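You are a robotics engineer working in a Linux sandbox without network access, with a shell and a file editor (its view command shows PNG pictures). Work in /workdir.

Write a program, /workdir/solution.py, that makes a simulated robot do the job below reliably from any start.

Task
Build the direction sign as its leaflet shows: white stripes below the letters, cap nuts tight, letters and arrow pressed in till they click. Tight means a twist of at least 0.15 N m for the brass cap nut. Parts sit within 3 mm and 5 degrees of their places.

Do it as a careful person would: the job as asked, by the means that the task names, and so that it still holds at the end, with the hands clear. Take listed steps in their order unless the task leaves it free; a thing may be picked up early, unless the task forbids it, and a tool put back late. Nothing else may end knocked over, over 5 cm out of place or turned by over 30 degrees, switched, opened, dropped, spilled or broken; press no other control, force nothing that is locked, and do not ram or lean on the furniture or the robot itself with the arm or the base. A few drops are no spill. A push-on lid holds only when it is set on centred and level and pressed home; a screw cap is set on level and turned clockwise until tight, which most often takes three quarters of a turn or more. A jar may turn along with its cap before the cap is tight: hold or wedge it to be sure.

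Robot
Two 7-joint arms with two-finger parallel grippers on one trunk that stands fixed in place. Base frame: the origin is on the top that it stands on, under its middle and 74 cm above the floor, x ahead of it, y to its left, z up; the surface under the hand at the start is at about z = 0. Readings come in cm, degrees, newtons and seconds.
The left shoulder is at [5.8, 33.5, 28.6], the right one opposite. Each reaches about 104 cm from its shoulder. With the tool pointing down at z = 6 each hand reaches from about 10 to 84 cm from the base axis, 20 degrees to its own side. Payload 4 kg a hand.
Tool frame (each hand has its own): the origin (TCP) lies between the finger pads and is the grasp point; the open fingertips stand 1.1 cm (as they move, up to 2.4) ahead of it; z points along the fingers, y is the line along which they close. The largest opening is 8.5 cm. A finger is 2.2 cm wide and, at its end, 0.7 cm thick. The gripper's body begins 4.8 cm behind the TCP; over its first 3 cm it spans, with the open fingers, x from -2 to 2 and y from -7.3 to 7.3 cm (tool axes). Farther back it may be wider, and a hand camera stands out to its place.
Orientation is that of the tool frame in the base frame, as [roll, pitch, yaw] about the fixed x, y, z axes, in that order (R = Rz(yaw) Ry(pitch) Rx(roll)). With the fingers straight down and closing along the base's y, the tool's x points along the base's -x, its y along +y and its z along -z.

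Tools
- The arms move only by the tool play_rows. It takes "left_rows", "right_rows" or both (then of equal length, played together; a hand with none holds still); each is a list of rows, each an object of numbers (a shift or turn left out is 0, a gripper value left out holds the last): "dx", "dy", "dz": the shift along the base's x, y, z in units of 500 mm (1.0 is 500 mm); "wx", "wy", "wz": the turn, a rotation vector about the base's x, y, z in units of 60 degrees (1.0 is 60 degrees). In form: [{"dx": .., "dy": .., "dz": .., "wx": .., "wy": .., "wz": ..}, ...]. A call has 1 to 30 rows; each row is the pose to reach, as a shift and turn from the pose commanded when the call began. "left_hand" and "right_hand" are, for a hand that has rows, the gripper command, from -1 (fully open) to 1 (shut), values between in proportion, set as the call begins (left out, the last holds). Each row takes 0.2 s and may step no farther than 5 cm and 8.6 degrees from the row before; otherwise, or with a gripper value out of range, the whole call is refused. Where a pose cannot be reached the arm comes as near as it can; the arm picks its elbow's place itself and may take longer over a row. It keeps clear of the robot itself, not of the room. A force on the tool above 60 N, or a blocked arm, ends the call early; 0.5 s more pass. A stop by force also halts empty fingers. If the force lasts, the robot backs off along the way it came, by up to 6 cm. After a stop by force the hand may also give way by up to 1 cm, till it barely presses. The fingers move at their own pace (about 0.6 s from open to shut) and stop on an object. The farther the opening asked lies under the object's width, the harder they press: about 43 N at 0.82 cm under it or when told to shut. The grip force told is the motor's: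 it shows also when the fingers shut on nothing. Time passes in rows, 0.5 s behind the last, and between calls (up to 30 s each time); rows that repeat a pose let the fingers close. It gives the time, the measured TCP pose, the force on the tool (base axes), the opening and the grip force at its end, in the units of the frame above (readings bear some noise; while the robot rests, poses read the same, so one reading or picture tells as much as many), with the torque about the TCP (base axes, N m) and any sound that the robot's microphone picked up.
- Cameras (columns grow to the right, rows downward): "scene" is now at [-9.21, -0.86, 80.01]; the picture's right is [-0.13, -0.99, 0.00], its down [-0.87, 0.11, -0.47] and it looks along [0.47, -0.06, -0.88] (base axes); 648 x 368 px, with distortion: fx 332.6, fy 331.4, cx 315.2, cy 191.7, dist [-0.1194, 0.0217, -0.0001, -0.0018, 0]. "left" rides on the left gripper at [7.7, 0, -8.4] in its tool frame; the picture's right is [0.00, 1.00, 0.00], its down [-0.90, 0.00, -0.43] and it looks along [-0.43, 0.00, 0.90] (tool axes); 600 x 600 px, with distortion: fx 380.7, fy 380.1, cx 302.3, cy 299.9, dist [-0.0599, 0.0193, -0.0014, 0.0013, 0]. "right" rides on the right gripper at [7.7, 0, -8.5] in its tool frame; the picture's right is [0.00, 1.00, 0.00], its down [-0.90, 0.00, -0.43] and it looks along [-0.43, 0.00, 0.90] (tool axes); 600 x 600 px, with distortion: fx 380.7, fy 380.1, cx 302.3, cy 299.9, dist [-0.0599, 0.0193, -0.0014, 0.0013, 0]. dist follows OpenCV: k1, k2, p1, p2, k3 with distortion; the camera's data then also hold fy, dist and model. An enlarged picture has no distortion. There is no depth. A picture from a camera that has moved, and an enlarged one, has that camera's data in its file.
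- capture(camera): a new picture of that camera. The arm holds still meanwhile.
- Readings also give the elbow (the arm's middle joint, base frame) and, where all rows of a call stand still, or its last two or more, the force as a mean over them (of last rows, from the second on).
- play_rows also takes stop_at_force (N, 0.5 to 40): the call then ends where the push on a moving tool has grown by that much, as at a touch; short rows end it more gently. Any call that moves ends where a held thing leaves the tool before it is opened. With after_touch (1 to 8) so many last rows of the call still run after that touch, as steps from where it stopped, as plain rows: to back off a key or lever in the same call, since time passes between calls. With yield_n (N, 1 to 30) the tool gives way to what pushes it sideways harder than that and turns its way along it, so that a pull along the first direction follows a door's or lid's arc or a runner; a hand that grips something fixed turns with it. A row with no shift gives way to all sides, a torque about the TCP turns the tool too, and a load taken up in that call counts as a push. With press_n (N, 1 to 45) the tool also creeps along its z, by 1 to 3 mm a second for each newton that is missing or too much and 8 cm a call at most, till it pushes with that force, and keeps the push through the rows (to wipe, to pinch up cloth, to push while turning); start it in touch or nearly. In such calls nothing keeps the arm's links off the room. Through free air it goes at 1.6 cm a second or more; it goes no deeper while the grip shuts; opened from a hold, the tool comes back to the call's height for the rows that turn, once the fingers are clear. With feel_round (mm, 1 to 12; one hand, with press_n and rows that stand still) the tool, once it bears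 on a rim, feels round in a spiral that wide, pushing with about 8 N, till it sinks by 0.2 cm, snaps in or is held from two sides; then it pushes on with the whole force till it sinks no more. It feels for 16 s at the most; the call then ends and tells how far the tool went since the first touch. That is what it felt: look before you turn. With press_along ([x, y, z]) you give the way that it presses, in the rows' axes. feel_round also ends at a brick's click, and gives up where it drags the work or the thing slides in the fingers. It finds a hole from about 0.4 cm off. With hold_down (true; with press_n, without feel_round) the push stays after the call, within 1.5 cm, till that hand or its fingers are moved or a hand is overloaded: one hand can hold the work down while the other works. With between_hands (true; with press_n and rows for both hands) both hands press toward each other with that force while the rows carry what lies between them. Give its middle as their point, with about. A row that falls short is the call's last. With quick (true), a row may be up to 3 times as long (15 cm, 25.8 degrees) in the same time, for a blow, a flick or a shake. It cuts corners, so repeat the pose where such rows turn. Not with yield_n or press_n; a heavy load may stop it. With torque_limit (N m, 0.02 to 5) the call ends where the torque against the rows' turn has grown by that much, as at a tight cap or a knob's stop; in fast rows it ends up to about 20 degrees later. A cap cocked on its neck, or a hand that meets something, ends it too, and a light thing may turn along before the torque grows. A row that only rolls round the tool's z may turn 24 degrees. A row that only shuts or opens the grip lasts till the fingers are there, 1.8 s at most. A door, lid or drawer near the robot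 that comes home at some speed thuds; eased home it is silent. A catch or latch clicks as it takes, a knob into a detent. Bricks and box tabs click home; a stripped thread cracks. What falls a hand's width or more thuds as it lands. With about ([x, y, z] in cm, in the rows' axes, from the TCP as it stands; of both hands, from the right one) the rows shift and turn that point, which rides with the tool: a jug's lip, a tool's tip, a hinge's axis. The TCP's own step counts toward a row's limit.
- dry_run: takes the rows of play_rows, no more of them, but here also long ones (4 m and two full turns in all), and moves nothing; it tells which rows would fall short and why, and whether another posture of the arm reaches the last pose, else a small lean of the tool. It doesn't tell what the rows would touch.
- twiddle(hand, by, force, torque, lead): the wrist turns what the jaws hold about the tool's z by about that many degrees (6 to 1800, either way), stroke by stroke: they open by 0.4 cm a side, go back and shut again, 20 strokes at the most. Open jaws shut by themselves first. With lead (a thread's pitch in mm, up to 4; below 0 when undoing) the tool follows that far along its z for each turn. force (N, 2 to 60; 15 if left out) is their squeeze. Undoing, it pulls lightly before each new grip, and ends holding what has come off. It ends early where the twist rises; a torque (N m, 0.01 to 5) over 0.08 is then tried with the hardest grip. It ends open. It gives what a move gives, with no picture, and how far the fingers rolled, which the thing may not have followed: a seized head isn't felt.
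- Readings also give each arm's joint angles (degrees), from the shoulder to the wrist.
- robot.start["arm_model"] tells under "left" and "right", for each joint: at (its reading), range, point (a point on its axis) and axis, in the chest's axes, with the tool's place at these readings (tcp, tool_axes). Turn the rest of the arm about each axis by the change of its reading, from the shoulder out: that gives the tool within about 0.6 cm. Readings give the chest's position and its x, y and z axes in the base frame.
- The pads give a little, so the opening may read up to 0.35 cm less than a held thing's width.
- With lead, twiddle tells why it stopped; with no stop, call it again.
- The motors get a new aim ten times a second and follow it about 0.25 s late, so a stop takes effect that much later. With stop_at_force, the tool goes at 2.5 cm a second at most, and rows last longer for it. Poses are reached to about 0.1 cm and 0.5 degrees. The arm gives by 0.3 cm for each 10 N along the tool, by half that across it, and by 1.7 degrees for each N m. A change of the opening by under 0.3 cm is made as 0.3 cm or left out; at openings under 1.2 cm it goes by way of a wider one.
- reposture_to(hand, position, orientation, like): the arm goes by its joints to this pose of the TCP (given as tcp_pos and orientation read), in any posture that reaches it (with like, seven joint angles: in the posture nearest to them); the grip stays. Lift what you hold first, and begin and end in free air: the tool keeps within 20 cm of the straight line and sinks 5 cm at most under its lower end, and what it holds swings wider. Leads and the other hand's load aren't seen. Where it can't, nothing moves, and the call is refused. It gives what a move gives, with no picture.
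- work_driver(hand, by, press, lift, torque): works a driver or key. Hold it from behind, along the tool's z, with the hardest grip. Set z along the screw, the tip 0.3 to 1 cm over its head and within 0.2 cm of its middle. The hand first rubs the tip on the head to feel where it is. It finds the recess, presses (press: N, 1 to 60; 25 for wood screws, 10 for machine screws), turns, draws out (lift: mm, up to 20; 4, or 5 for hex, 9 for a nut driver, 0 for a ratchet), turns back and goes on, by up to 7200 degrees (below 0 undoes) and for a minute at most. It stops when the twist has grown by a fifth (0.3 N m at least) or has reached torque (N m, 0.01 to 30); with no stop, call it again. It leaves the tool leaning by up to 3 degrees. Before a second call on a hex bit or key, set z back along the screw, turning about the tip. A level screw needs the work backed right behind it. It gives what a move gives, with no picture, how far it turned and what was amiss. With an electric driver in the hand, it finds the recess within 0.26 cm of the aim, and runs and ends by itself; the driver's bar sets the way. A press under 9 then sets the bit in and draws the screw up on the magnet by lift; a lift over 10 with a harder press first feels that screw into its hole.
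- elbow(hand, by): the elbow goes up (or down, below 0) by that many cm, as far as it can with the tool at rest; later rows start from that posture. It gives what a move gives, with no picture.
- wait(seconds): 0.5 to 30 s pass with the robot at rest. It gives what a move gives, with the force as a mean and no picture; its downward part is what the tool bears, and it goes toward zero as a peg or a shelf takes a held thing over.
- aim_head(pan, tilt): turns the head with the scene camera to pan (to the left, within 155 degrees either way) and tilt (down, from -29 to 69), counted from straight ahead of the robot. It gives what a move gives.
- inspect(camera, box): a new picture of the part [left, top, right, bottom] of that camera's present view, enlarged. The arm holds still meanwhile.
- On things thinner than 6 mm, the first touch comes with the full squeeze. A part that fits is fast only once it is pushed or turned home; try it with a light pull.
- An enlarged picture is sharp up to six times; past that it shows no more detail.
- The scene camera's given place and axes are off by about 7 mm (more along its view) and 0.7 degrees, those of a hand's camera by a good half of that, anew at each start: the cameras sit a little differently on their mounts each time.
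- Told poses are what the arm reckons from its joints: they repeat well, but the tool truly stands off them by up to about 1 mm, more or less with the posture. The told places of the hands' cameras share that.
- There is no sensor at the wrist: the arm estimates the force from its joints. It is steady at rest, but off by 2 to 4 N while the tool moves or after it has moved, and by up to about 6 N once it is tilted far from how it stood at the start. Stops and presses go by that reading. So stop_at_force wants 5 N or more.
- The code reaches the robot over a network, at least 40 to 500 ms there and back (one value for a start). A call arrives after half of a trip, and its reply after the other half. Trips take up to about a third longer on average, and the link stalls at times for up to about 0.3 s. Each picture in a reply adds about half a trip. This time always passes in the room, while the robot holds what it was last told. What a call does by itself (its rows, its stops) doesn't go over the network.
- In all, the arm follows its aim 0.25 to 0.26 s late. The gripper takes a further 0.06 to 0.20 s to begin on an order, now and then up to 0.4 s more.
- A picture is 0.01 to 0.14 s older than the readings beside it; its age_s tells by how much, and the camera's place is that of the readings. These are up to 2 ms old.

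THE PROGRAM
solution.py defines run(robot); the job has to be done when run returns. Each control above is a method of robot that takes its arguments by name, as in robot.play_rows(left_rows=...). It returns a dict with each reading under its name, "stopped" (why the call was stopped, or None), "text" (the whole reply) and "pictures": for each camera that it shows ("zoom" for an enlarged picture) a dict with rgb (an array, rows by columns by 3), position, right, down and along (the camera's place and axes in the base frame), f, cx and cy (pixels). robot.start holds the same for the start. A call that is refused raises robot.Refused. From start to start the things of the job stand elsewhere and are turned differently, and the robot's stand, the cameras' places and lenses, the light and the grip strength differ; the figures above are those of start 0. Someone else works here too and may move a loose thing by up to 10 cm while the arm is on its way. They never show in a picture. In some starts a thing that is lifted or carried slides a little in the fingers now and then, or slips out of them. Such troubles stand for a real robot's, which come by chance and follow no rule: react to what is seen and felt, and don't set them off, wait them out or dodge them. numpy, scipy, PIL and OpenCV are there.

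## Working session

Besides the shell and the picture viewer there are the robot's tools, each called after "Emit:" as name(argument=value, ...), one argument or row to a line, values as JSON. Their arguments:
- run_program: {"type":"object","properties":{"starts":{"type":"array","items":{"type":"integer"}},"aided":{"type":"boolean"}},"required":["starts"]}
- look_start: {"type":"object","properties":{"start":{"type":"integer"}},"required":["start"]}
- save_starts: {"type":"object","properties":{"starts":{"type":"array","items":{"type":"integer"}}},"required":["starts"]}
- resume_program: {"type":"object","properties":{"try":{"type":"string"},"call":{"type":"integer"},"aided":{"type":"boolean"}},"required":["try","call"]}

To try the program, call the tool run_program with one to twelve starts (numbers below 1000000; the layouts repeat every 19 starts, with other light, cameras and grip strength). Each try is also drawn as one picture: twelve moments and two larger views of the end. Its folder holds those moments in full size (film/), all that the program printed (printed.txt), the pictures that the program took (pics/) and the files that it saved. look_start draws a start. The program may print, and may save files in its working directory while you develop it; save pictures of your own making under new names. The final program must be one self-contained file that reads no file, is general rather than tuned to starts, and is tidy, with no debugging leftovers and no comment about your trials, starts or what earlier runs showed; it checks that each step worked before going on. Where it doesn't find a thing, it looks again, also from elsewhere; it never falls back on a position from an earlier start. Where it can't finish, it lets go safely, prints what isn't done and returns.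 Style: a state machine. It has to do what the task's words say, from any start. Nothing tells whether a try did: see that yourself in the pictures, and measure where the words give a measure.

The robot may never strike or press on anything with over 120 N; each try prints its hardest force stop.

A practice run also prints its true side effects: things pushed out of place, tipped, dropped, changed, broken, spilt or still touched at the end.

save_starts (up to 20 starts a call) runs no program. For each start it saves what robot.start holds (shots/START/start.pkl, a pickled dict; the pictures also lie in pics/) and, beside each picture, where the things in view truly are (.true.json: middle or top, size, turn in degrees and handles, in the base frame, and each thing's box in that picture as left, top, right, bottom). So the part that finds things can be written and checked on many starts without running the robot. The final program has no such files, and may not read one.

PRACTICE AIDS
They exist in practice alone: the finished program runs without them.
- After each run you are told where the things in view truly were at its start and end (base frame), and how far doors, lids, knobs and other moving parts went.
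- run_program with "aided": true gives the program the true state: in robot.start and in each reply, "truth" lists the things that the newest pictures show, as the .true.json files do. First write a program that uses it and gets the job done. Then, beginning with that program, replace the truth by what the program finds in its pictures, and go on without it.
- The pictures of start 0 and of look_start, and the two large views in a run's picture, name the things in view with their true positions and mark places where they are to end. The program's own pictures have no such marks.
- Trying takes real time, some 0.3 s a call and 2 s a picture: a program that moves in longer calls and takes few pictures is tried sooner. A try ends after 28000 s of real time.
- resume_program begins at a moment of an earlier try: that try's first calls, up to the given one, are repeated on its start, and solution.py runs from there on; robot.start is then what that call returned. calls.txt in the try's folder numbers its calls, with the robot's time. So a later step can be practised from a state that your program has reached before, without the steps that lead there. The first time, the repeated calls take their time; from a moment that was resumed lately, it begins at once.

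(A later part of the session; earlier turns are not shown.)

```bash
cd /workdir && cat src/30_body.py src/40_shapes.py
```

```text
# ---------------------------------------------------------------- the room

LEAFLET_WIDTH, LEAFLET_TOP = 42.0, (13.9, 26.2)        # its top edge is so far behind and above its foot
TRAVEL_FLOOR = 5.4          # fingertips and loads travel above this height, clear of studs and nuts


class Trouble(Exception):
    """A step did not work."""


class Room:
    """What the arms have to keep away from, as far as it has been seen."""

    def __init__(self):
        self.table = None       # lowest and highest x and y; walls stand at the far and the right edge
        self.leaflet = None     # frame in the middle of its foot, x pointing away from the reader

    def on_table(self, points, margin=0.0):
        low, high = self.table
        return ((points[..., :2] > low + margin) & (points[..., :2] < high - margin)).all(axis=-1)

    def gap(self, points):
        """Distance of points from the walls and the leaflet, less a margin."""
        gaps = np.full(points.shape[:-1], 100.0)
        if self.table is not None:
            low, high = self.table
            gaps = np.minimum(high[0] - points[..., 0], points[..., 1] - low[1]) - 2.0
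        if self.leaflet is not None:
            x, y, z = np.moveaxis(apply(inverse(self.leaflet), points), -1, 0)
            sine, cosine = unit(LEAFLET_TOP)
            front = np.maximum(z * sine - x * cosine, z - LEAFLET_TOP[1] - 1)
            beside = np.abs(y) - LEAFLET_WIDTH / 2
            outside = np.hypot(np.maximum(front, 0), np.maximum(beside, 0))
            gaps = np.minimum(gaps, outside + np.minimum(np.maximum(front, beside), 0) - 0.8)
        return gaps


# ---------------------------------------------------------------- moving

def sphere_gaps(centres, radii, others):
    spans = np.linalg.norm(centres[:, :, None] - others[..., None, :, :3], axis=-1)
    return (spans - radii[:, None] - others[..., None, :, 3]).min(axis=(1, 2))


def subdivide(start, poses, step=4.8):
    """Poses from start through the given ones, no farther apart than a row may be."""
    rows = []
    for target in poses:
        offset, twist = target[:3, 3] - start[:3, 3], turn_vector(target[:3, :3] @ start[:3, :3].T)
        count = max(1, math.ceil(max(np.linalg.norm(offset) / step, np.linalg.norm(twist) / 8.3)))
        rows += [pose(start[:3, 3] + offset * k / count, turn(twist * k / count) @ start[:3, :3])
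                 for k in range(1, count + 1)]
        start = target
    return rows


class Body:
    """The robot: its readings, safe movements and pictures. One arm works while the other is parked."""

    def __init__(self, robot):
        self.robot = robot
        self.reading = robot.start
        self.arms = {hand: Arm(hand, robot.start) for hand in HANDS}
        self.room = Room()
        self.parked = set()
        self.random = np.random.default_rng(0)
        self.cameras = {name: Camera(name, robot.start) for name in ("scene",) + HANDS}

    def tool(self, hand):
        return tool_pose(self.reading, hand)

    def posture(self, hand):
        return np.array(self.reading[hand + "_joint angles"])

    def opening(self, hand):
        return self.reading[hand + "_gripper_width"]

    def force(self, hand):
        return np.array(self.reading[hand + "_force"])

    def call(self, control, **arguments):
        try:
            self.reading = getattr(self.robot, control)(**arguments)
        except self.robot.Refused as refusal:
            raise Trouble(f"{control} was refused: {refusal}")
        return self.reading

    def aim_head(self, pan, tilt):
        if np.abs(np.subtract(self.reading["head pan, tilt"], (pan, tilt))).max() > 0.5:
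            self.call("aim_head", pan=pan, tilt=tilt)

    def parking(self, hand):
        return np.array([0, -25, 0, 75, 0, 108, np.clip(self.posture(hand)[6], -130, 130)], float)

    def clearance(self, hand, postures, floor=None, other_parked=True):
        """For each posture, the room left to the table, the furniture and the robot itself."""
        arm = self.arms[hand]
        other = HANDS[hand == "left"]
        centres, radii = arm.spheres(postures)
        others, other_radii = self.arms[other].spheres(
            self.parking(other) if other_parked and other not in self.parked else self.posture(other))
        robot = np.concatenate([MAST_SPHERES, self.arms[other].foot_spheres, np.c_[others[0], other_radii]])
        upper_arm = np.concatenate([centres[:, :4], np.broadcast_to(radii[:4, None], (len(centres), 4, 1))], axis=2)
        links, hand_end = len(LINK_SPHERES), len(LINK_SPHERES) + len(HAND_SPHERES)
        gaps = [(self.room.gap(centres) - radii)[:, 1:].min(axis=1),
                (centres[:, :hand_end, 2] - radii[:hand_end]).min(axis=1),
                (centres[:, 1:links, 2] - radii[1:links]).min(axis=1) - TRAVEL_FLOOR,
                sphere_gaps(centres[:, 1:], radii[1:], robot) - 1.0,
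                sphere_gaps(centres[:, links - 2:], radii[links - 2:], arm.foot_spheres) - 1.0,
                sphere_gaps(centres[:, links - 1:], radii[links - 1:], upper_arm) - 1.0]
        if floor is not None:
            tips = apply_each(arm.chain(postures)[2], (0, 0, 2.5))[:, 2]
            gaps += [tips - floor, (centres[:, links:, 2] - np.minimum(radii[links:], 1.5)).min(axis=1) - floor]
        return np.min(gaps, axis=0)

    def reach(self, hand, poses, floor=None):
        """The best posture at the first pose from which the hand gets to all of them, and its cost."""
        arm = self.arms[hand]
        postures, swivels = arm.postures_for(poses[0])
        if not len(postures):
            return None, math.inf
        costs, reached = np.abs(swivels) / 25, np.ones(len(postures), bool)
        later = postures
        for target in poses:
            later, there = arm.settle(later, target)
            clearance, room = self.clearance(hand, later, floor), arm.limit_room(later)
            floor = None
            reached &= there & (clearance > 0) & (room > 2)
            costs += (np.maximum(12 - room, 0) / 4 + np.maximum(1.5 - clearance, 0) / 2) / len(poses)
            if not reached.any():
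                return None, math.inf
        best = np.argmin(np.where(reached, costs, math.inf))
        return postures[best], costs[best]

    def play(self, hand, poses, opening=None, **options):
        """Plays tool poses as rows; returns why it stopped early, if it did."""
        for first in range(0, len(poses), 30):
            start, rows = self.tool(hand), []
            for target in poses[first:first + 30]:
                offset = (target[:3, 3] - start[:3, 3]) / 50
                twist = turn_vector(target[:3, :3] @ start[:3, :3].T) / 60
                rows.append(dict(zip(("dx", "dy", "dz", "wx", "wy", "wz"), map(float, (*offset, *twist)))))
            if opening is not None:
                options[hand + "_hand"] = float(np.clip(1 - 2 * opening / FULL_OPENING, -1, 1))
            if self.call("play_rows", **{hand + "_rows": rows}, **options)["stopped"]:
                return self.reading["stopped"]
        return None

    def grip(self, hand, opening, rows=3):
        self.play(hand, [self.tool(hand)] * rows, opening)
        return self.opening(hand)

    def line(self, hand, *poses, step=4.0, opening=None, **options):
        """Moves straight through the poses; returns why it stopped early, if it did."""
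        return self.play(hand, subdivide(self.tool(hand), poses, step), opening, **options)

    def move(self, hand, *poses, step=4.0, opening=None):
        """Moves straight through the poses, which have to be reached."""
        stopped = self.line(hand, *poses, step=step, opening=opening)
        if stopped or distance(self.tool(hand), poses[-1]) > 0.6:
            raise Trouble(f"the {hand} hand fell short of its pose: {stopped or 'out of reach'}")

    def trim(self, hand, target, within=0.025):
        """Takes out what is left between the tool and a pose that it has nearly reached."""
        for _ in range(3):
            if distance(self.tool(hand), target) < within:
                break
            self.line(hand, target)

    def can_follow(self, hand, poses, floor=None, margin=0.0):
        postures = self.arms[hand].follow(self.posture(hand), subdivide(self.tool(hand), poses))
        return postures is not None and self.clearance(hand, postures, floor, False).min() > margin

    def reposture(self, hand, posture):
        target = self.arms[hand].chain(posture)[2][0]
        angles = Rotation.from_matrix(target[:3, :3]).as_euler("xyz", degrees=True)
        reply = self.call("reposture_to", hand=hand, position=target[:3, 3].tolist(),
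                          orientation=angles.tolist(), like=posture.tolist())
        if reply["stopped"]:
            raise Trouble(f"the {hand} arm was stopped: {reply['stopped']}")

    @staticmethod
    def between(first, second, step=3.0):
        return np.linspace(first, second, 2 + int(np.abs(second - first).max() / step))

    def joint_path(self, hand, goal):
        """Postures to pass on a clear way to the goal posture."""
        start = self.posture(hand)
        least = min(0.0, *(self.clearance(hand, np.array([start, goal]), TRAVEL_FLOOR, False) - 0.1))

        def clear(first, second):
            return self.clearance(hand, self.between(first, second), TRAVEL_FLOOR, False).min() > least

        if clear(start, goal):
            return [goal]
        raised = np.array([0, -8, 0, -4, 0, 12, 0.0])
        drawn_in = np.array([0, 8, 0, 118, 0, 54, 0.0])
        own = np.array([1, 0, 0, 0, 0, 0, 1])
        vias = [(start + goal) / 2 + k * raised for k in (0.5, 1, 2)]
        for end in (start, goal, (start + goal) / 2):
            vias += [end + k * raised for k in (0.5, 1.5)] + [own * end + drawn_in + k * raised for k in (0, 1.5)]
        for _ in range(60):
            middle = start + (goal - start) * self.random.uniform(size=7)
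            vias.append(middle + self.random.uniform(0, 2.5) * raised + self.random.normal(size=7) * (20, 6, 15, 8, 10, 6, 25))
        vias = np.array(vias)
        vias = vias[(self.arms[hand].limit_room(vias) > 3) & (self.clearance(hand, vias, TRAVEL_FLOOR, False) > 0.5)]
        lengths = np.linalg.norm(vias - start, axis=1) + np.linalg.norm(vias - goal, axis=1)
        leaving, arriving = [], []
        for via in vias[np.argsort(lengths)]:
            leaves, arrives = clear(start, via), clear(via, goal)
            if leaves and arrives:
                return [via, goal]
            leaving += [via] * bool(leaves)
            arriving += [via] * bool(arrives)
        for first in leaving[:8]:
            for second in arriving[:8]:
                if clear(first, second):
                    return [first, second, goal]
        raise Trouble(f"no clear way for the {hand} arm")

    def go_to_posture(self, hand, goal, opening=None):
        """Follows a clear joint path: by rows where the arm keeps to it by itself, else by its joints."""
        arm = self.arms[hand]
        for via in self.joint_path(hand, goal):
            tools = arm.chain(self.between(self.posture(hand), via, 0.5))[2]
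            poses = [self.tool(hand)]
            for tool, ahead in zip(tools, tools[1:]):
                if distance(poses[-1], ahead) > 4.7 or np.linalg.norm(turn_vector(inverse(poses[-1]) @ ahead)) > 8.2:
                    poses.append(tool)
            poses = poses[1:] + [tools[-1]]
            planned = self.clearance(hand, self.between(self.posture(hand), via), None, False).min()
            postures = arm.follow(self.posture(hand), poses)
            if (postures is not None and arm.limit_room(postures).min() > min(8, arm.limit_room(self.posture(hand)))
                    and np.abs(postures[-1] - via).max() < 60
                    and self.clearance(hand, postures, None, False).min() > min(planned - 0.2, 3.0)):
                stopped = self.play(hand, subdivide(self.tool(hand), poses), opening)
                DEBUG("rows", hand, len(poses), "want", via.round(), "pred", postures[-1].round(), "got", self.posture(hand).round(), level=2)
                if stopped:
                    raise Trouble(f"the {hand} arm was stopped: {stopped}")
                if distance(self.tool(hand), poses[-1]) < 0.5:
                    continue
            DEBUG("reposture", hand, self.posture(hand).round(), via.round())
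            self.reposture(hand, via)

    def rise(self, hand):
        """Lifts the hand straight up to where it may travel."""
        centres, radii = self.arms[hand].spheres(self.posture(hand))
        lowest = min(apply(self.tool(hand), (0, 0, 2.5))[2], (centres[0, :, 2] - np.minimum(radii, 1.5)).min())
        if lowest < TRAVEL_FLOOR:
            self.line(hand, shift(z=TRAVEL_FLOOR + 0.5 - lowest) @ self.tool(hand))

    def park(self, hand):
        if hand not in self.parked:
            self.rise(hand)
            self.go_to_posture(hand, self.parking(hand))
            self.parked.add(hand)

    def travel(self, hand, target, then=(), opening=None):
        """Goes to a pose in free air, in a posture from which the poses in `then` can be reached."""
        self.park(HANDS[hand == "left"])
        self.parked.discard(hand)
        self.rise(hand)
        poses = [target, *then]
        near = distance(self.tool(hand), target) < 15
        if near and self.can_follow(hand, poses) and self.can_follow(hand, [target], TRAVEL_FLOOR - 0.5):
            self.move(hand, target, opening=opening)
            return
        posture, _ = self.reach(hand, poses)
        if posture is None:
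            raise Trouble(f"the {hand} hand cannot reach its pose")
        self.go_to_posture(hand, posture, opening)
        if then and not self.can_follow(hand, poses):
            self.reposture(hand, posture)
        if opening is not None and abs(self.opening(hand) - opening) > 0.3:
            self.grip(hand, opening)

    def picture(self, name, box=None):
        """A picture, or an enlarged part of it, with what the robot and the leaflet cover in it."""
        if box is None:
            data = self.robot.capture(camera=name)["pictures"][name]
        else:
            data = self.robot.inspect(camera=name, box=[int(v) for v in box])["pictures"]["zoom"]
        return self.covered(Picture(self.cameras[name], data))

    def foreseen(self, hand, tool, posture):
        """A stand-in for the picture that a hand camera would take with the other arm parked."""
        picture = copy.copy(self.cameras[hand].first)
        picture.told = tool @ self.cameras[hand].mount
        other = HANDS[hand == "left"]
        return self.covered(picture, {hand: posture, other: self.parking(other)}, tool)

    def covered(self, picture, postures=None, tool=None):
        picture.cover, spheres = [], [MAST_SPHERES[MAST_SPHERES[:, 2] < 70]]
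        for hand, arm in self.arms.items():
            posture = postures[hand] if postures else self.posture(hand)
            spheres += [arm.foot_spheres, arm.outline_spheres(posture, hand != picture.camera.name)]
        picture.spheres = np.concatenate(spheres)
        if self.room.leaflet is not None:
            picture.cover.append((SHAPES["leaflet"], self.room.leaflet @ spin(x=90)))
        if picture.camera.name in HANDS:
            tool = self.tool(picture.camera.name) if tool is None else tool
            opening = self.opening(picture.camera.name)
            picture.cover += [(SHAPES["finger"], tool @ spin(z=side) @ shift(0, opening / 2, finger_reach(opening)))
                              for side in (0, 180)] + [(SHAPES["palm"], tool)]
        return picture

    def view_of(self, hand, point, radius):
        """An enlarged picture of the ball round a point, from where the hand camera is."""
        return self.picture(hand, self.cameras[hand].box_round(self.tool(hand), point, radius))

    def viewpoint(self, hand, point, away, yaw, tilt=0.0):
        """The tool pose from which the hand camera has a point clear of the fingers, so far away."""
        tool = pointing_down((0, 0, 0), yaw, tilt)
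        return pose(point - apply(self.cameras[hand].on(tool), away * unit((0, -0.2, 1)))) @ tool

# ---------------------------------------------------------------- the shapes of the parts

def circle(radius, centre=(0, 0), corners=32):
    angles = np.arange(corners) * 2 * math.pi / corners
    return np.c_[np.cos(angles), np.sin(angles)] * radius + centre


def rectangle(length, width, centre=(0, 0)):
    return np.array([(-1, -1), (1, -1), (1, 1), (-1, 1)]) * (length / 2, width / 2) + centre


def mirrored(half, axis):
    """The outline made of a half and its mirror image."""
    half = np.array(half, float)
    other = half[::-1] * ((-1, 1) if axis == "y" else (1, -1))
    return np.array([*half, *(point for point in other if not np.isclose(half, point).all(axis=1).any())])


def along_outline(outline, spacing):
    """Evenly spread points on an outline, with the outline's direction at each."""
    points, directions = [], []
    for start, end in zip(outline, np.roll(outline, -1, axis=0)):
        count = max(1, round(np.linalg.norm(end - start) / spacing))
        points.append(start + (end - start) * (np.arange(count)[:, None] + 0.5) / count)
        directions.append(np.tile(unit(end - start), (count, 1)))
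    return np.concatenate(points), np.concatenate(directions)


class Prism:
    """An anticlockwise outline drawn up from bottom to top, with outlines marked on its top."""

    def __init__(self, outline, bottom, top, spacing=0.15, marks=(), ends=(True, True)):
        self.outline, self.bottom, self.top = np.array(outline, float), bottom, top
        self.low, self.high = self.outline.min(axis=0), self.outline.max(axis=0)
        self.cell = (self.high - self.low + 2).max() / 300
        columns, rows = np.ceil((self.high - self.low + 2) / self.cell).astype(int)
        inside = np.zeros((rows, columns), np.uint8)
        cv2.fillPoly(inside, [np.round((self.outline - self.low + 1) / self.cell * 16).astype(np.int32)], 1, shift=4)
        self.field = self.cell * (cv2.distanceTransform(1 - inside, cv2.DIST_L2, 5)
                                  - np.maximum(cv2.distanceTransform(inside, cv2.DIST_L2, 5) - 1, 0))
        rows = []

        def add(points, directions, one_face, other_face, sharp):
            rows.append(np.column_stack([np.broadcast_to(value, (len(points), 3)) for value in
                                         (points, directions, one_face, other_face)] + [np.full(len(points), sharp)]))

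        points, directions = (np.pad(value, ((0, 0), (0, 1))) for value in along_outline(self.outline, spacing))
        for height, face, shown in zip((bottom, top), (-UP, UP), ends):
            if shown:
                add(points + height * UP, directions, np.cross(directions, UP), face, True)
        normals = np.cross(np.pad(unit(np.roll(self.outline, -1, axis=0) - self.outline), ((0, 0), (0, 1))), UP)
        count = max(1, round((top - bottom) / min(spacing, 0.25)))
        heights = bottom + (top - bottom) * (np.arange(count) + 0.5) / count
        for corner, before, after in zip(self.outline, np.roll(normals, 1, axis=0), normals):
            add(np.c_[np.tile(corner, (count, 1)), heights], UP, before, after, before @ after < 0.9)
        for mark in marks:
            points, directions = (np.pad(value, ((0, 0), (0, 1))) for value in along_outline(np.array(mark), spacing))
            add(points + top * UP, directions, UP, UP, True)
        self.edges = np.concatenate(rows)

    def across(self, points):
        """Signed distance from the outline."""
        index = np.round((points[..., :2] - self.low + 1) / self.cell)
        within = np.clip(index, 0, np.array(self.field.shape[::-1]) - 1).astype(int)
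        return self.field[within[..., 1], within[..., 0]] + np.linalg.norm(index - within, axis=-1) * self.cell

    def gap(self, points):
        across, beyond = self.across(points), np.maximum(self.bottom - points[..., 2], points[..., 2] - self.top)
        return np.hypot(np.maximum(across, 0), np.maximum(beyond, 0)) + np.minimum(np.maximum(across, beyond), 0)

    def hides(self, points, eye, grow=0.0):
        """Which points the prism, grown by so much, hides from the eye."""
        rays = eye - points
        rays[np.abs(rays) < 1e-6] = 1e-6
        low, high = np.r_[self.low, self.bottom + 0.01] - grow, np.r_[self.high, self.top - 0.01] + grow
        first, second = (low - points) / rays, (high - points) / rays
        enter, leave = np.maximum(np.minimum(first, second).max(axis=1), 0), np.maximum(first, second).min(axis=1)
        hidden = leave > enter
        steps = enter[hidden, None] + (leave - enter)[hidden, None] * np.linspace(0.03, 0.97, 9)
        passed = points[hidden, None] + steps[..., None] * rays[hidden, None]
        hidden[hidden] = self.across(passed).min(axis=1) < grow - 0.02 - self.cell / 2
        return hidden


class Shape:
    """A rigid thing made of prisms. Its origin is on its underside."""

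    def __init__(self, *prisms):
        self.prisms = prisms
        self.edges = np.concatenate([prism.edges for prism in prisms])
        self.corners = np.concatenate([np.c_[prism.outline, np.full(len(prism.outline), height)]
                                       for prism in prisms for height in (prism.bottom, prism.top)])
        self.outline, self.top = prisms[0].outline, prisms[0].top
        self.low, self.high = self.corners.min(axis=0), self.corners.max(axis=0)
        self.middle = np.array([0, 0, (prisms[0].bottom + self.top) / 2])
        self.radius = np.linalg.norm(self.corners - self.middle, axis=1).max()

    def filling(self):
        """Points evenly spread through the shape."""
        axes = [np.arange(low + 0.03, high, 0.11) for low, high in zip(self.low, self.high)]
        points = np.stack(np.meshgrid(*axes), axis=-1).reshape(-1, 3)
        return points[self.gap(points) < 0.01]

    def skin(self):
        return self.filling[self.gap(self.filling) > -0.13]

    def gap(self, points):
        return np.min([prism.gap(points) for prism in self.prisms], axis=0)

    def hides(self, points, eye, grow=0.0):
        return np.any([prism.hides(points, eye, grow) for prism in self.prisms], axis=0)

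    def edges_seen_from(self, eye):
        """Points on the edges that show from a place, and the edges' directions."""
        rays = unit(eye - self.edges[:, :3])
        one, other = (np.sum(rays * self.edges[:, k:k + 3], axis=1) for k in (6, 9))
        edges = self.edges[np.where(self.edges[:, 12] > 0, np.maximum(one, other) > 0.1, one * other < 0)]
        edges = edges[~self.hides(edges[:, :3], eye)]
        return edges[:, :3], edges[:, 3:6]


PLATE_TOP, STUD_TOP, BARREL_HEIGHT, SLAT_THICKNESS, NUT_HEIGHT = 1.2, 4.3, 1.8, 0.6, 1.4
LETTER_THICKNESS, PIN_LENGTH, BOARD_TOP, REST_TOP = 1.2, 0.8, 1.4, 1.6
STUD_ALONG, ROW_ACROSS = 12.2, {"green": 4.5, "blue": -4.5}
STUDS = [(along, across) for across in ROW_ACROSS.values() for along in (-STUD_ALONG, STUD_ALONG)]

# For each letter: its slat, its place along the slat, its two pins and its outline.
LETTERS = {
    "E": ("green", -5.55, [(-1.05, 1.5), (0.8, -1.65)],
          mirrored([(-1.5, -2.1), (1.5, -2.1), (1.5, -1.2), (-0.6, -1.2), (-0.6, -0.45), (1.2, -0.45)], "x")),
    "X": ("green", -1.25, [(-0.82, -1.5), (0.82, 1.5)],
          mirrored([(0, -1.0), (0.6, -2.1), (1.7, -2.1), (0.55, 0), (1.7, 2.1), (0.6, 2.1), (0, 1.0)], "y")),
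    "I": ("green", 2.15, [(0, -1.4), (0, 1.4)], rectangle(1.2, 4.2)),
    "T": ("green", 5.45, [(-1.0, 1.65), (0, -1.5)],
          mirrored([(0.45, -2.1), (0.45, 1.2), (1.6, 1.2), (1.6, 2.1)], "y")),
    "W": ("blue", -5.3, [(-1.8, 1.5), (1.2, -1.4)],
          mirrored([(0, 0.4), (0.6, -2.1), (1.6, -2.1), (2.6, 2.1), (1.6, 2.1), (1.1, -0.1), (0.5, 2.1)], "y")),
    "C": ("blue", 0.0, [(-1.05, -0.6), (1.0, 1.65)],
          mirrored([(-1.6, -1.3), (-0.8, -2.1), (1.6, -2.1), (1.6, -1.2), (-0.4, -1.2), (-0.7, -0.9)], "x")),
    "arrow": ("blue", 5.3, [(-1.4, 0), (1.7, 0)],
              mirrored([(-2.6, -0.6), (0.2, -0.6), (0.2, -1.9), (2.6, 0)], "x")),
}
STRIPE = rectangle(21, 0.35, (0, -2.5))
BOARD_HOLES = [(-10.8, 4.02), (-9.83, -2.87), (-7.62, -4.87), (-2.73, -5.18), (2.12, -4.78), (5.26, -2.94), (-7.65, 4.98),
               (-4.26, 4.88), (-2.73, -2.08), (-1.24, 3.18), (2.36, 2.9), (8.88, 4.0), (11.7, 4.0), (5.22, 5.93)]


def slat_shape(colour):
    marks = [circle(0.35, (along, 0), 16) for along in (-STUD_ALONG, STUD_ALONG)] + [STRIPE]
    marks += [circle(0.235, (place + x, y), 12) for slat, place, pins, _ in LETTERS.values() if slat == colour for x, y in pins]
    return Shape(Prism(rectangle(28, 5.8), 0, SLAT_THICKNESS, 0.4, marks))


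def letter_shape(pins, outline):
    return Shape(Prism(outline, 0, LETTER_THICKNESS),
                 *(Prism(circle(0.2, pin, 20), -0.5, 0, 0.1, ends=(False, False)) for pin in pins),
                 *(Prism(circle(0.12, pin, 20), -PIN_LENGTH, -0.65, 0.2, ends=(False, False)) for pin in pins))


def stud_prisms(centre):
    return (Prism(circle(0.3, centre, 20), PLATE_TOP, STUD_TOP - 0.12, 0.1),
            Prism(circle(0.19, centre, 12), STUD_TOP - 0.05, STUD_TOP, ends=(False, True)))


SHAPES = {name: letter_shape(pins, outline) for name, (_, _, pins, outline) in LETTERS.items()}
SHAPES.update(
    green=slat_shape("green"), blue=slat_shape("blue"),
    barrel=Shape(Prism(circle(0.94), 0, BARREL_HEIGHT, marks=[circle(0.34, corners=20)])),
    nut=Shape(Prism(circle(1.085, corners=40), 0, 1.17)),
    stripe=Shape(Prism(STRIPE, SLAT_THICKNESS - 0.1, SLAT_THICKNESS, 1.0)),
    rest=Shape(Prism(rectangle(2.4, 5.8), 0, REST_TOP, 1.0)),
    finger=Shape(Prism(rectangle(FINGER_WIDTH, 0.85, (0, 0.425)), -4.0, 0, 1.0),
                 Prism(rectangle(3.0, 3.0, (0, 1.9)), -8.0, -3.3, 1.0)),
    palm=Shape(Prism(rectangle(4.6, 12), -9.0, -4.6, 1.0)),
    leaflet=Shape(Prism([(0, 0), (16, 0), LEAFLET_TOP], -LEAFLET_WIDTH / 2, LEAFLET_WIDTH / 2, 1.0)),
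    stud=Shape(*stud_prisms((0, 0))),
    board=Shape(Prism(rectangle(28, 16), 0, BOARD_TOP, 0.6, [circle(0.34, hole, 12) for hole in BOARD_HOLES])),
    plate=Shape(Prism(rectangle(31, 18), 0, PLATE_TOP, 0.6), *(prism for stud in STUDS for prism in stud_prisms(stud))))
```

```bash
cd /workdir && cat src/45_fitting.py src/50_bench.py src/55_grasps.py
```

```text
# ---------------------------------------------------------------- fitting shapes to pictures

FREE = (5, 5, 5, 60, 60, 60)                # how far a fit may leave its guess: x, y, z and the turns about them
LEVEL = (5, 5, 0.1, 0.3, 0.3, 60)
COARSE_TO_FINE = (0.3, 0.2, 0.13, 0.08, 0.05, 0.03, 0.02)


class Edges:
    """The colour edges that a picture shows near the edges of a shape at a pose."""

    def __init__(self, picture, shape, frame, reach, cover=()):
        self.picture = picture
        local, directions = shape.edges_seen_from(apply(inverse(frame), picture.eye))
        points = apply(frame, local)
        pixels = picture.project(points)
        along = (picture.project(points + 0.01 * directions @ frame[:3, :3].T) - pixels) * 100
        self.scale = picture.scale(points.mean(axis=0)) if len(points) else 1.0
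        keep = picture.shows(points, cover) & (np.linalg.norm(along, axis=1) > 0.25 * self.scale)
        self.local, self.pixels, along = local[keep], pixels[keep], unit(along[keep])
        self.normals = along[:, ::-1] * (1, -1)
        self.width = max(reach * self.scale, 0.7)
        if not len(self.local):
            self.offsets = self.strengths = np.zeros((0, 1))
            return
        step = max(0.5, self.width / 6)
        offsets = np.arange(-17, 18) * step
        lines = self.pixels[:, None] + offsets[:, None] * self.normals[:, None]
        blur = float(np.clip(step, 1.0, 2.5))
        colours = sum(picture.sample(lines + k * blur * along[:, None], blur) for k in (-1.5, 0, 1.5)) / 3
        slope = np.linalg.norm(colours[:, 2:] - colours[:, :-2], axis=2) / (2 * step) * math.hypot(blur, 0.8)
        slope = slope / (25 + 0.5 * colours[:, 1:-1].mean(axis=2))
        before, peak, after = slope[:, :-2], slope[:, 1:-1], slope[:, 2:]
        self.offsets = offsets[2:-2] + step * np.clip((after - before) / np.maximum(2 * (2 * peak - before - after), 1e-9), -0.5, 0.5)
        self.strengths = np.where((peak >= before) & (peak > after), peak ** 2 / (peak ** 2 + 0.05 ** 2), 0)

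    def match(self, frame):
        """The points, how far the picture's edges lie from them in pixels, and how sure that is."""
        points = apply(frame, self.local)
        moved = np.sum((self.picture.project(points) - self.pixels) * self.normals, axis=1)
        apart = self.offsets - moved[:, None]
        weights = self.strengths * np.exp(-0.5 * (apart / self.width) ** 2)
        total = weights.sum(axis=1)
        return points, (weights * apart).sum(axis=1) / np.maximum(total, 1e-9), np.minimum(total, 1)

    def slopes(self, points):
        """How the points' pixels move along the normals as the points move."""
        view = self.picture.frame
        local = apply(inverse(view), points)
        across = self.normals * self.picture.focal / local[:, 2:]
        return np.c_[across, -np.sum(across * local[:, :2], axis=1) / local[:, 2]] @ view[:3, :3].T


def twist_rows(slopes, points, frame):
    """Slopes by a shift and a turn in a frame's own axes."""
    rotation = frame[:3, :3]
    return np.c_[slopes @ rotation, np.cross(points - frame[:3, 3], slopes) @ rotation * math.pi / 180]


def twist_between(first, second):
    change = inverse(first) @ second
    return np.r_[change[:3, 3], np.degrees(cv2.Rodrigues(change[:3, :3])[0][:, 0])]


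def twisted(frame, twist):
    return frame @ pose(twist[:3], turn(twist[3:]))


def adjust(items, pictures, reaches=COARSE_TO_FINE, camera=None, cover=()):
    """Fits (shape, guess, freedom) items to the pictures, and with them a camera's correction if one
    is given. Returns the poses."""
    guesses = [guess for _, guess, _ in items] + ([np.eye(4)] if camera else [])
    frames = guesses[:len(items)] + ([camera.correction] if camera else [])
    stiffness = 1 / np.concatenate([freedom for _, _, freedom in items] + ([(1, 1, 1, 1, 1, 1)] if camera else [])) ** 2
    for reach in reaches:
        found = [(k, Edges(picture, item[0], frames[k], reach, cover)) for k, item in enumerate(items) for picture in pictures]
        for _ in range(3):
            normal = np.diag(stiffness)
            pull = -stiffness * np.concatenate([twist_between(*pair) for pair in zip(guesses, frames)])
            for k, edges in found:
                points, apart, sure = edges.match(frames[k])
                slopes = edges.slopes(points)
                rows = np.zeros((len(points), len(pull)))
                rows[:, 6 * k:6 * k + 6] = twist_rows(slopes, points, frames[k])
                if camera:
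                    rows[:, -6:] = -twist_rows(slopes, points, edges.picture.frame)
                weights = sure / (1.5 * edges.width) ** 2
                normal += rows.T @ (rows * weights[:, None])
                pull += rows.T @ (apart * weights)
            change = np.linalg.solve(normal, pull).reshape(-1, 6)
            frames = [twisted(frame, twist) for frame, twist in zip(frames, change)]
            if camera:
                camera.correction = frames[-1]
    return frames[:len(items)]


def support(shape, frame, pictures, cover=(), reach=0.03):
    """How much of a shape's edges the pictures bear out, from 0 to 1."""
    shares = []
    for picture in pictures:
        sure = Edges(picture, shape, frame, reach, cover).match(frame)[2]
        shares.append(sure.sum() / max(len(sure), 25))
    return float(np.mean(shares))


def fit(shape, guess, pictures, freedom=FREE, reaches=COARSE_TO_FINE, cover=()):
    frame, = adjust([(shape, guess, np.array(freedom, float))], pictures, reaches, cover=cover)
    return frame, support(shape, frame, pictures, cover)


# ---------------------------------------------------------------- what lies on the table

ROUND = ("barrel", "nut")
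KIT = {"barrel": 4, "nut": 4, **dict.fromkeys(LETTERS, 1)}
SLAT_LEVEL = PLATE_TOP + BARREL_HEIGHT


class Part:
    def __init__(self, kind, frame):
        self.kind, self.shape, self.frame = kind, SHAPES[kind], frame
        self.worth = 1.0        # how well the picture matched

    @property
    def middle(self):
        return apply(self.frame, self.shape.middle)


def equivalents(kind, frame):
    """The poses in which a part of this kind looks the same as in the given one."""
    if kind in ("X", "I"):
        return [frame, frame @ spin(z=180)]
    if kind not in ROUND:
        return [frame]
    axis = frame[:3, 2]
    level = unit(np.cross(UP, axis)) if abs(axis[2]) < 0.98 else unit(np.cross(axis, (1, 0, 0)))
    frame = pose(frame[:3, 3], np.c_[np.cross(level, axis), level, axis])
    frames = [frame @ spin(z=angle) for angle in range(0, 360, 30)]
    if kind == "barrel":
        frames += [other @ shift(z=BARREL_HEIGHT) @ spin(y=180) for other in frames]
    return frames


class Bench:
    """The things on the table, as far as they have been seen."""

    def __init__(self):
        self.fixtures = []      # the wooden board and the slats' rests
        self.plate = None
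        self.loose = []
        self.built = []         # the parts on the plate; their frames are relative to it

    def fitted(self):
        """The built parts where they now are."""
        return [Part(part.kind, self.plate.frame @ part.frame) for part in self.built]

    def studs(self):
        return [Part("stud", self.plate.frame @ shift(*stud)) for stud in STUDS] if self.plate else []

    def sign(self):
        """Shapes and poses of the plate and of what is built on it."""
        return [(part.shape, part.frame) for part in [self.plate] + self.fitted()] if self.plate else []

    def of_kind(self, kind):
        return [part for part in self.loose if part.kind == kind]

    def wanted(self):
        """The kinds of small parts that are not built in yet, with their numbers."""
        left = {kind: count - sum(part.kind == kind for part in self.built) for kind, count in KIT.items()}
        return {kind: count for kind, count in left.items() if count}

    def missing(self):
        return [kind for kind, count in self.wanted().items() if len(self.of_kind(kind)) < count]

    def things(self, without=None):
        return [(part.shape, part.frame) for part in self.fixtures + self.loose if part is not without] + self.sign()

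    def gap(self, points, without=None, matters=3.0):
        """Distance of points from the table and the things on it, right as far as it matters."""
        gaps = points[..., 2].copy()
        middle = points.reshape(-1, 3).mean(axis=0)
        spread = np.linalg.norm(points - middle, axis=-1).max()
        for shape, frame in self.things(without):
            back = inverse(frame)
            if box_gap(apply(back, middle), shape.low, shape.high) < spread + matters:
                gaps = np.minimum(gaps, shape.gap(apply(back, points)))
        return gaps

# ---------------------------------------------------------------- choosing a grasp

FINGER_PLAY = 0.8           # the fingers open this much wider than the part
FINGER_MARGIN = 0.15        # and keep this far from other things
HOVER = 4.0                 # the hand comes in from this far
MOST_TILT = 51.0
DETOUR = 3.0                # what it costs to put a part down on the way
DEPTHS = np.arange(-2.5, 0.95, 0.05)
OFFSETS = np.arange(-2, 3) * 0.275


class Pinch:
    """Two opposite faces of a part that the fingers can hold, from the given angles round their normal."""

    def __init__(self, shape, origin, width, angles, rotation=np.eye(4), offsets=(0,), cost=0.0):
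        self.frame = shift(*origin) @ rotation @ spin(y=180)
        self.width, self.angles, self.offsets, self.cost = width, angles, offsets, cost
        x, z = (values.ravel() for values in np.meshgrid(np.arange(-2.45, 2.5, 0.1), np.arange(-1.45, 1.5, 0.1)))
        self.faces = [np.c_[x, z][shape.gap(apply(self.frame, np.c_[x, np.full(len(x), side * (width / 2 - 0.05)), z])) < 0.01]
                      for side in (-1, 1)]
        self.best = self.area(0, 0, DEPTHS[-1])

    def area(self, angle, offset, depth):
        """How much of the smaller face the pads cover."""
        cosine, sine = math.cos(math.radians(angle)), math.sin(math.radians(angle))
        return min(np.sum((np.abs(x * cosine - z * sine - offset) < FINGER_WIDTH / 2) & (x * sine + z * cosine < depth))
                   for x, z in (face.T for face in self.faces))

    def depths(self, frame, angle, gap):
        """For each of the offsets, how far past the faces' middle the fingertips may go."""
        x = np.arange(-6, 7) * 0.275
        outer = FINGER_PLAY / 2 + FINGER_THICKNESS + 0.25 * np.maximum(-DEPTHS, 0)
        y = np.array([-1, 1])[:, None, None] * (self.width / 2 + np.array([0, 0.5, 1])[:, None] * outer)
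        points = np.stack(np.broadcast_arrays(x[:, None, None], y.reshape(6, -1), DEPTHS), axis=-1)
        blocked = (gap(apply(frame @ self.frame @ spin(y=angle), points)) < FINGER_MARGIN).any(axis=1)
        limits = np.where(blocked.any(axis=1), DEPTHS[blocked.argmax(axis=1)] - 0.05, DEPTHS[-1])
        return {offset: limits[np.abs(x - offset) < FINGER_WIDTH / 2 + 0.01].min() for offset in self.offsets}


class Grasp:
    def __init__(self, pinch, angle, offset, depth, flipped):
        self.pinch, self.angle, self.offset, self.depth, self.flipped = pinch, angle, offset, depth, flipped
        self.width = pinch.width
        self.tool = (pinch.frame @ spin(y=angle) @ shift(x=offset, z=depth - finger_reach(pinch.width))
                     @ spin(z=180 * flipped))
        self.quality = min(1.0, pinch.area(angle, offset, depth) / pinch.best)


def pinches_of(kind):
    shape = SHAPES[kind]
    slight, any_way = (0, 12, -12, 24, -24), (0, 15, -15, 30, -30, 45, -45, 90, -90, 135, -135, 180)
    if kind == "barrel":
        return [Pinch(shape, (0, 0, 0.9), 1.88, any_way[:7], offsets=OFFSETS)]
    if kind == "nut":
        return [Pinch(shape, (0, 0, 0.6), 2.17, any_way, offsets=OFFSETS)]
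    if kind == "I":
        return [Pinch(shape, (0, 0, 0.6), 4.2, any_way + (40, -40, 50, -50), offsets=OFFSETS),
                Pinch(shape, (0, 0, 0.6), 1.2, slight, spin(z=90), cost=1.0),
                Pinch(shape, (0, 0, 0.6), 1.2, (0, 180), spin(y=90) @ spin(z=90), cost=1.0)]
    if kind == "arrow":
        return [Pinch(shape, (-1.2, 0, 0.6), 1.2, slight)]
    if kind in LETTERS:
        return [Pinch(shape, (0.3 * (kind == "C"), 0, 0.6), 4.2, slight)]
    return [Pinch(shape, (along, 0, 0.3), 5.8, slight, cost=abs(along) / 3) for along in (0, 3, -3, 6, -6)]


PINCHES = {kind: pinches_of(kind) for kind in (*LETTERS, *ROW_ACROSS, *ROUND)}


class Transfer:
    """One hand takes a part from one pose to another; the poses are the ones that the grasp refers to."""

    def __init__(self, hand, grasp, start, goal, cost):
        self.hand, self.grasp, self.start, self.goal, self.cost = hand, grasp, start, goal, cost


class Planner:
    """Finds transfers for a part. What it works out for one pose is kept for the next search."""

    def __init__(self, body, bench, part):
        self.body, self.bench, self.part = body, bench, part
        self.known = {}

    def gap(self, points):
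        return self.bench.gap(points, self.part)

    def remembered(self, key, work_out):
            self.known[key] = work_out()

    def hand_fits(self, hand, tool):
        """The arm's posture at a tool pose and its cost, if the hand is clear of the things there."""
        if self.body.arms[hand].span(tool) is None:
            return None, math.inf
        gaps = self.gap(apply(tool, HAND_SPHERES[:-2, :3])) - HAND_SPHERES[:-2, 3]
        if gaps.min() < 0.2:
            return None, math.inf
        posture, cost = self.body.reach(hand, [tool, tool @ shift(z=-HOVER), shift(z=HOVER + 2) @ tool])
        return posture, cost + max(0.0, 1.5 - gaps.min())

    def options(self, frames, pinch, angle):
        """The poses in which a pinch can be had from an angle, with the tool's tilt and the depths."""
        found = []
        for frame in frames:
            tilt = angle_between((frame @ pinch.frame @ spin(y=angle))[:3, 2], -UP)
            if tilt < MOST_TILT:
                key = (frame.round(3).tobytes(), id(pinch), angle)
                found.append((frame, tilt, self.remembered(key, lambda: pinch.depths(frame, angle, self.gap)), key))
        return found

    def transfer(self, starts, goals, straight=False, leeway=0.0, limit=math.inf, least=0.25):
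        """The best transfer between any of the poses that costs less than the limit. The fingers may
        go so much leeway deeper than there is room for at the goal."""
        best = None
        ways = [(pinch.cost + abs(angle) / 60, pinch, angle) for pinch in PINCHES[self.part.kind]
                for angle in pinch.angles if not (straight and angle)]
        for base, pinch, angle in sorted(ways, key=lambda way: way[0]):
            if base >= limit:
                break
            places = self.options(goals, pinch, angle)
            picks = self.options(starts, pinch, angle) if places else []
            pairs = []
            for pick in picks:
                for place in places:
                    depths = [(offset, round(min(pick[2][offset], place[2][offset] + leeway), 2)) for offset in pinch.offsets]
                    grasps = [self.remembered((id(pinch), angle, *depth), lambda: [Grasp(pinch, angle, *depth, flipped) for flipped in (0, 1)])
                              for depth in depths if not (straight and depth[0])]
                    both = max(grasps, key=lambda pair: pair[0].quality - 0.1 * abs(pair[0].offset))
                    if both[0].quality >= least:
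                        cost = base + 6 * (1 - both[0].quality) ** 2 + (pick[1] + place[1]) / 40
                        pairs += [(cost, grasp, pick, place) for grasp in both]
            for cost, grasp, pick, place in sorted(pairs, key=lambda pair: pair[0]):
                if cost >= limit:
                    break
                for hand in HANDS:
                    ends = []
                    for frame, _, _, key in (pick, place):
                        ends.append(self.remembered((hand, grasp.flipped, key), lambda: self.hand_fits(hand, frame @ grasp.tool)))
                        if ends[-1][0] is None:
                            break
                    else:
                        total = cost + ends[0][1] + ends[1][1] + np.abs(ends[0][0] - ends[1][0]).max() / 300
                        if total < limit:
                            best, limit = Transfer(hand, grasp, pick[0], place[0], total), total
        return best

    def resting_poses(self):
        """How the part can be put down on the way, with its middle over the origin."""
        kind = self.part.kind
        if kind == "I":
            return [shift(z=0.6) @ spin(y=90) @ shift(z=-0.6)]
        if kind == "nut":
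            return [np.eye(4), shift(z=1.085) @ spin(y=90) @ shift(z=-0.6)]
        return [shift(z=PIN_LENGTH if kind in LETTERS else 0)]

    def free_spots(self):
        """Places on the table with room round them, the ones that both hands reach best first."""
        x, y = (values.ravel() for values in np.meshgrid(np.arange(14, 58, 2.0), np.arange(-50, 51, 2.0)))
        spots = np.c_[x, y, np.zeros(len(x))]
        ring = np.pad(circle(1, corners=12), ((0, 0), (0, 1)))
        radius = min(self.part.shape.radius, 3.2) + 1.8
        round_about = spots[:, None] + np.concatenate([ring * radius, ring * radius / 2, [(0, 0, 0)]]) + (0, 0, 0.7)
        free = (self.gap(round_about).min(axis=1) > 0.69) & (self.body.room.gap(spots + (0, 0, 12)) > 6)
        free &= self.body.room.on_table(spots, 8)
        awkward = sum(np.abs(np.linalg.norm(spots[:, :2] - arm.shoulder[:2], axis=1) - 45) ** 2 for arm in self.body.arms.values())
        chosen = []
        for spot in spots[free][np.argsort(awkward[free])]:
            if all(np.linalg.norm(spot - other) > 7 for other in chosen):
                chosen.append(spot)
        return chosen[:14]

    def by_way_of_table(self, starts, goals, straight, leeway, limit):
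        """The first of two transfers that get the part to its goal by way of a spot on the table."""
        best = None
        for spot in self.free_spots():
            for rest in self.resting_poses():
                for yaw in range(0, 360, 30) if self.part.kind not in ROUND or rest[2, 2] < 0.5 else (0,):
                    frame = pose(spot) @ spin(z=yaw) @ rest
                    if self.gap(apply(shift(z=0.3) @ frame, self.part.shape.edges[:, :3])).min() < 0.25:
                        continue
                    between = equivalents(self.part.kind, frame)
                    second = self.transfer(between, goals, straight, leeway, limit)
                    first = second and self.transfer(starts, between, limit=limit - second.cost, least=0.15)
                    if first:
                        best, limit = first, first.cost + second.cost
                        best.cost = limit
            if best:
                break
        return best

    def plan(self, goals, straight=False, leeway=0.0):
        """The next transfer, and whether it ends at one of the goals."""
        starts = equivalents(self.part.kind, self.part.frame)
        goals = [frame for goal in goals for frame in equivalents(self.part.kind, goal)]
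        direct = self.transfer(starts, goals, straight, leeway)
        if direct is None or direct.cost > DETOUR + 3:
            detour = self.by_way_of_table(starts, goals, straight, leeway, direct.cost - DETOUR if direct else math.inf)
            if detour:
                return detour, False
        if direct is None:
            raise Trouble(f"there is no way to take the {self.part.kind} to its place")
        return direct, True
```

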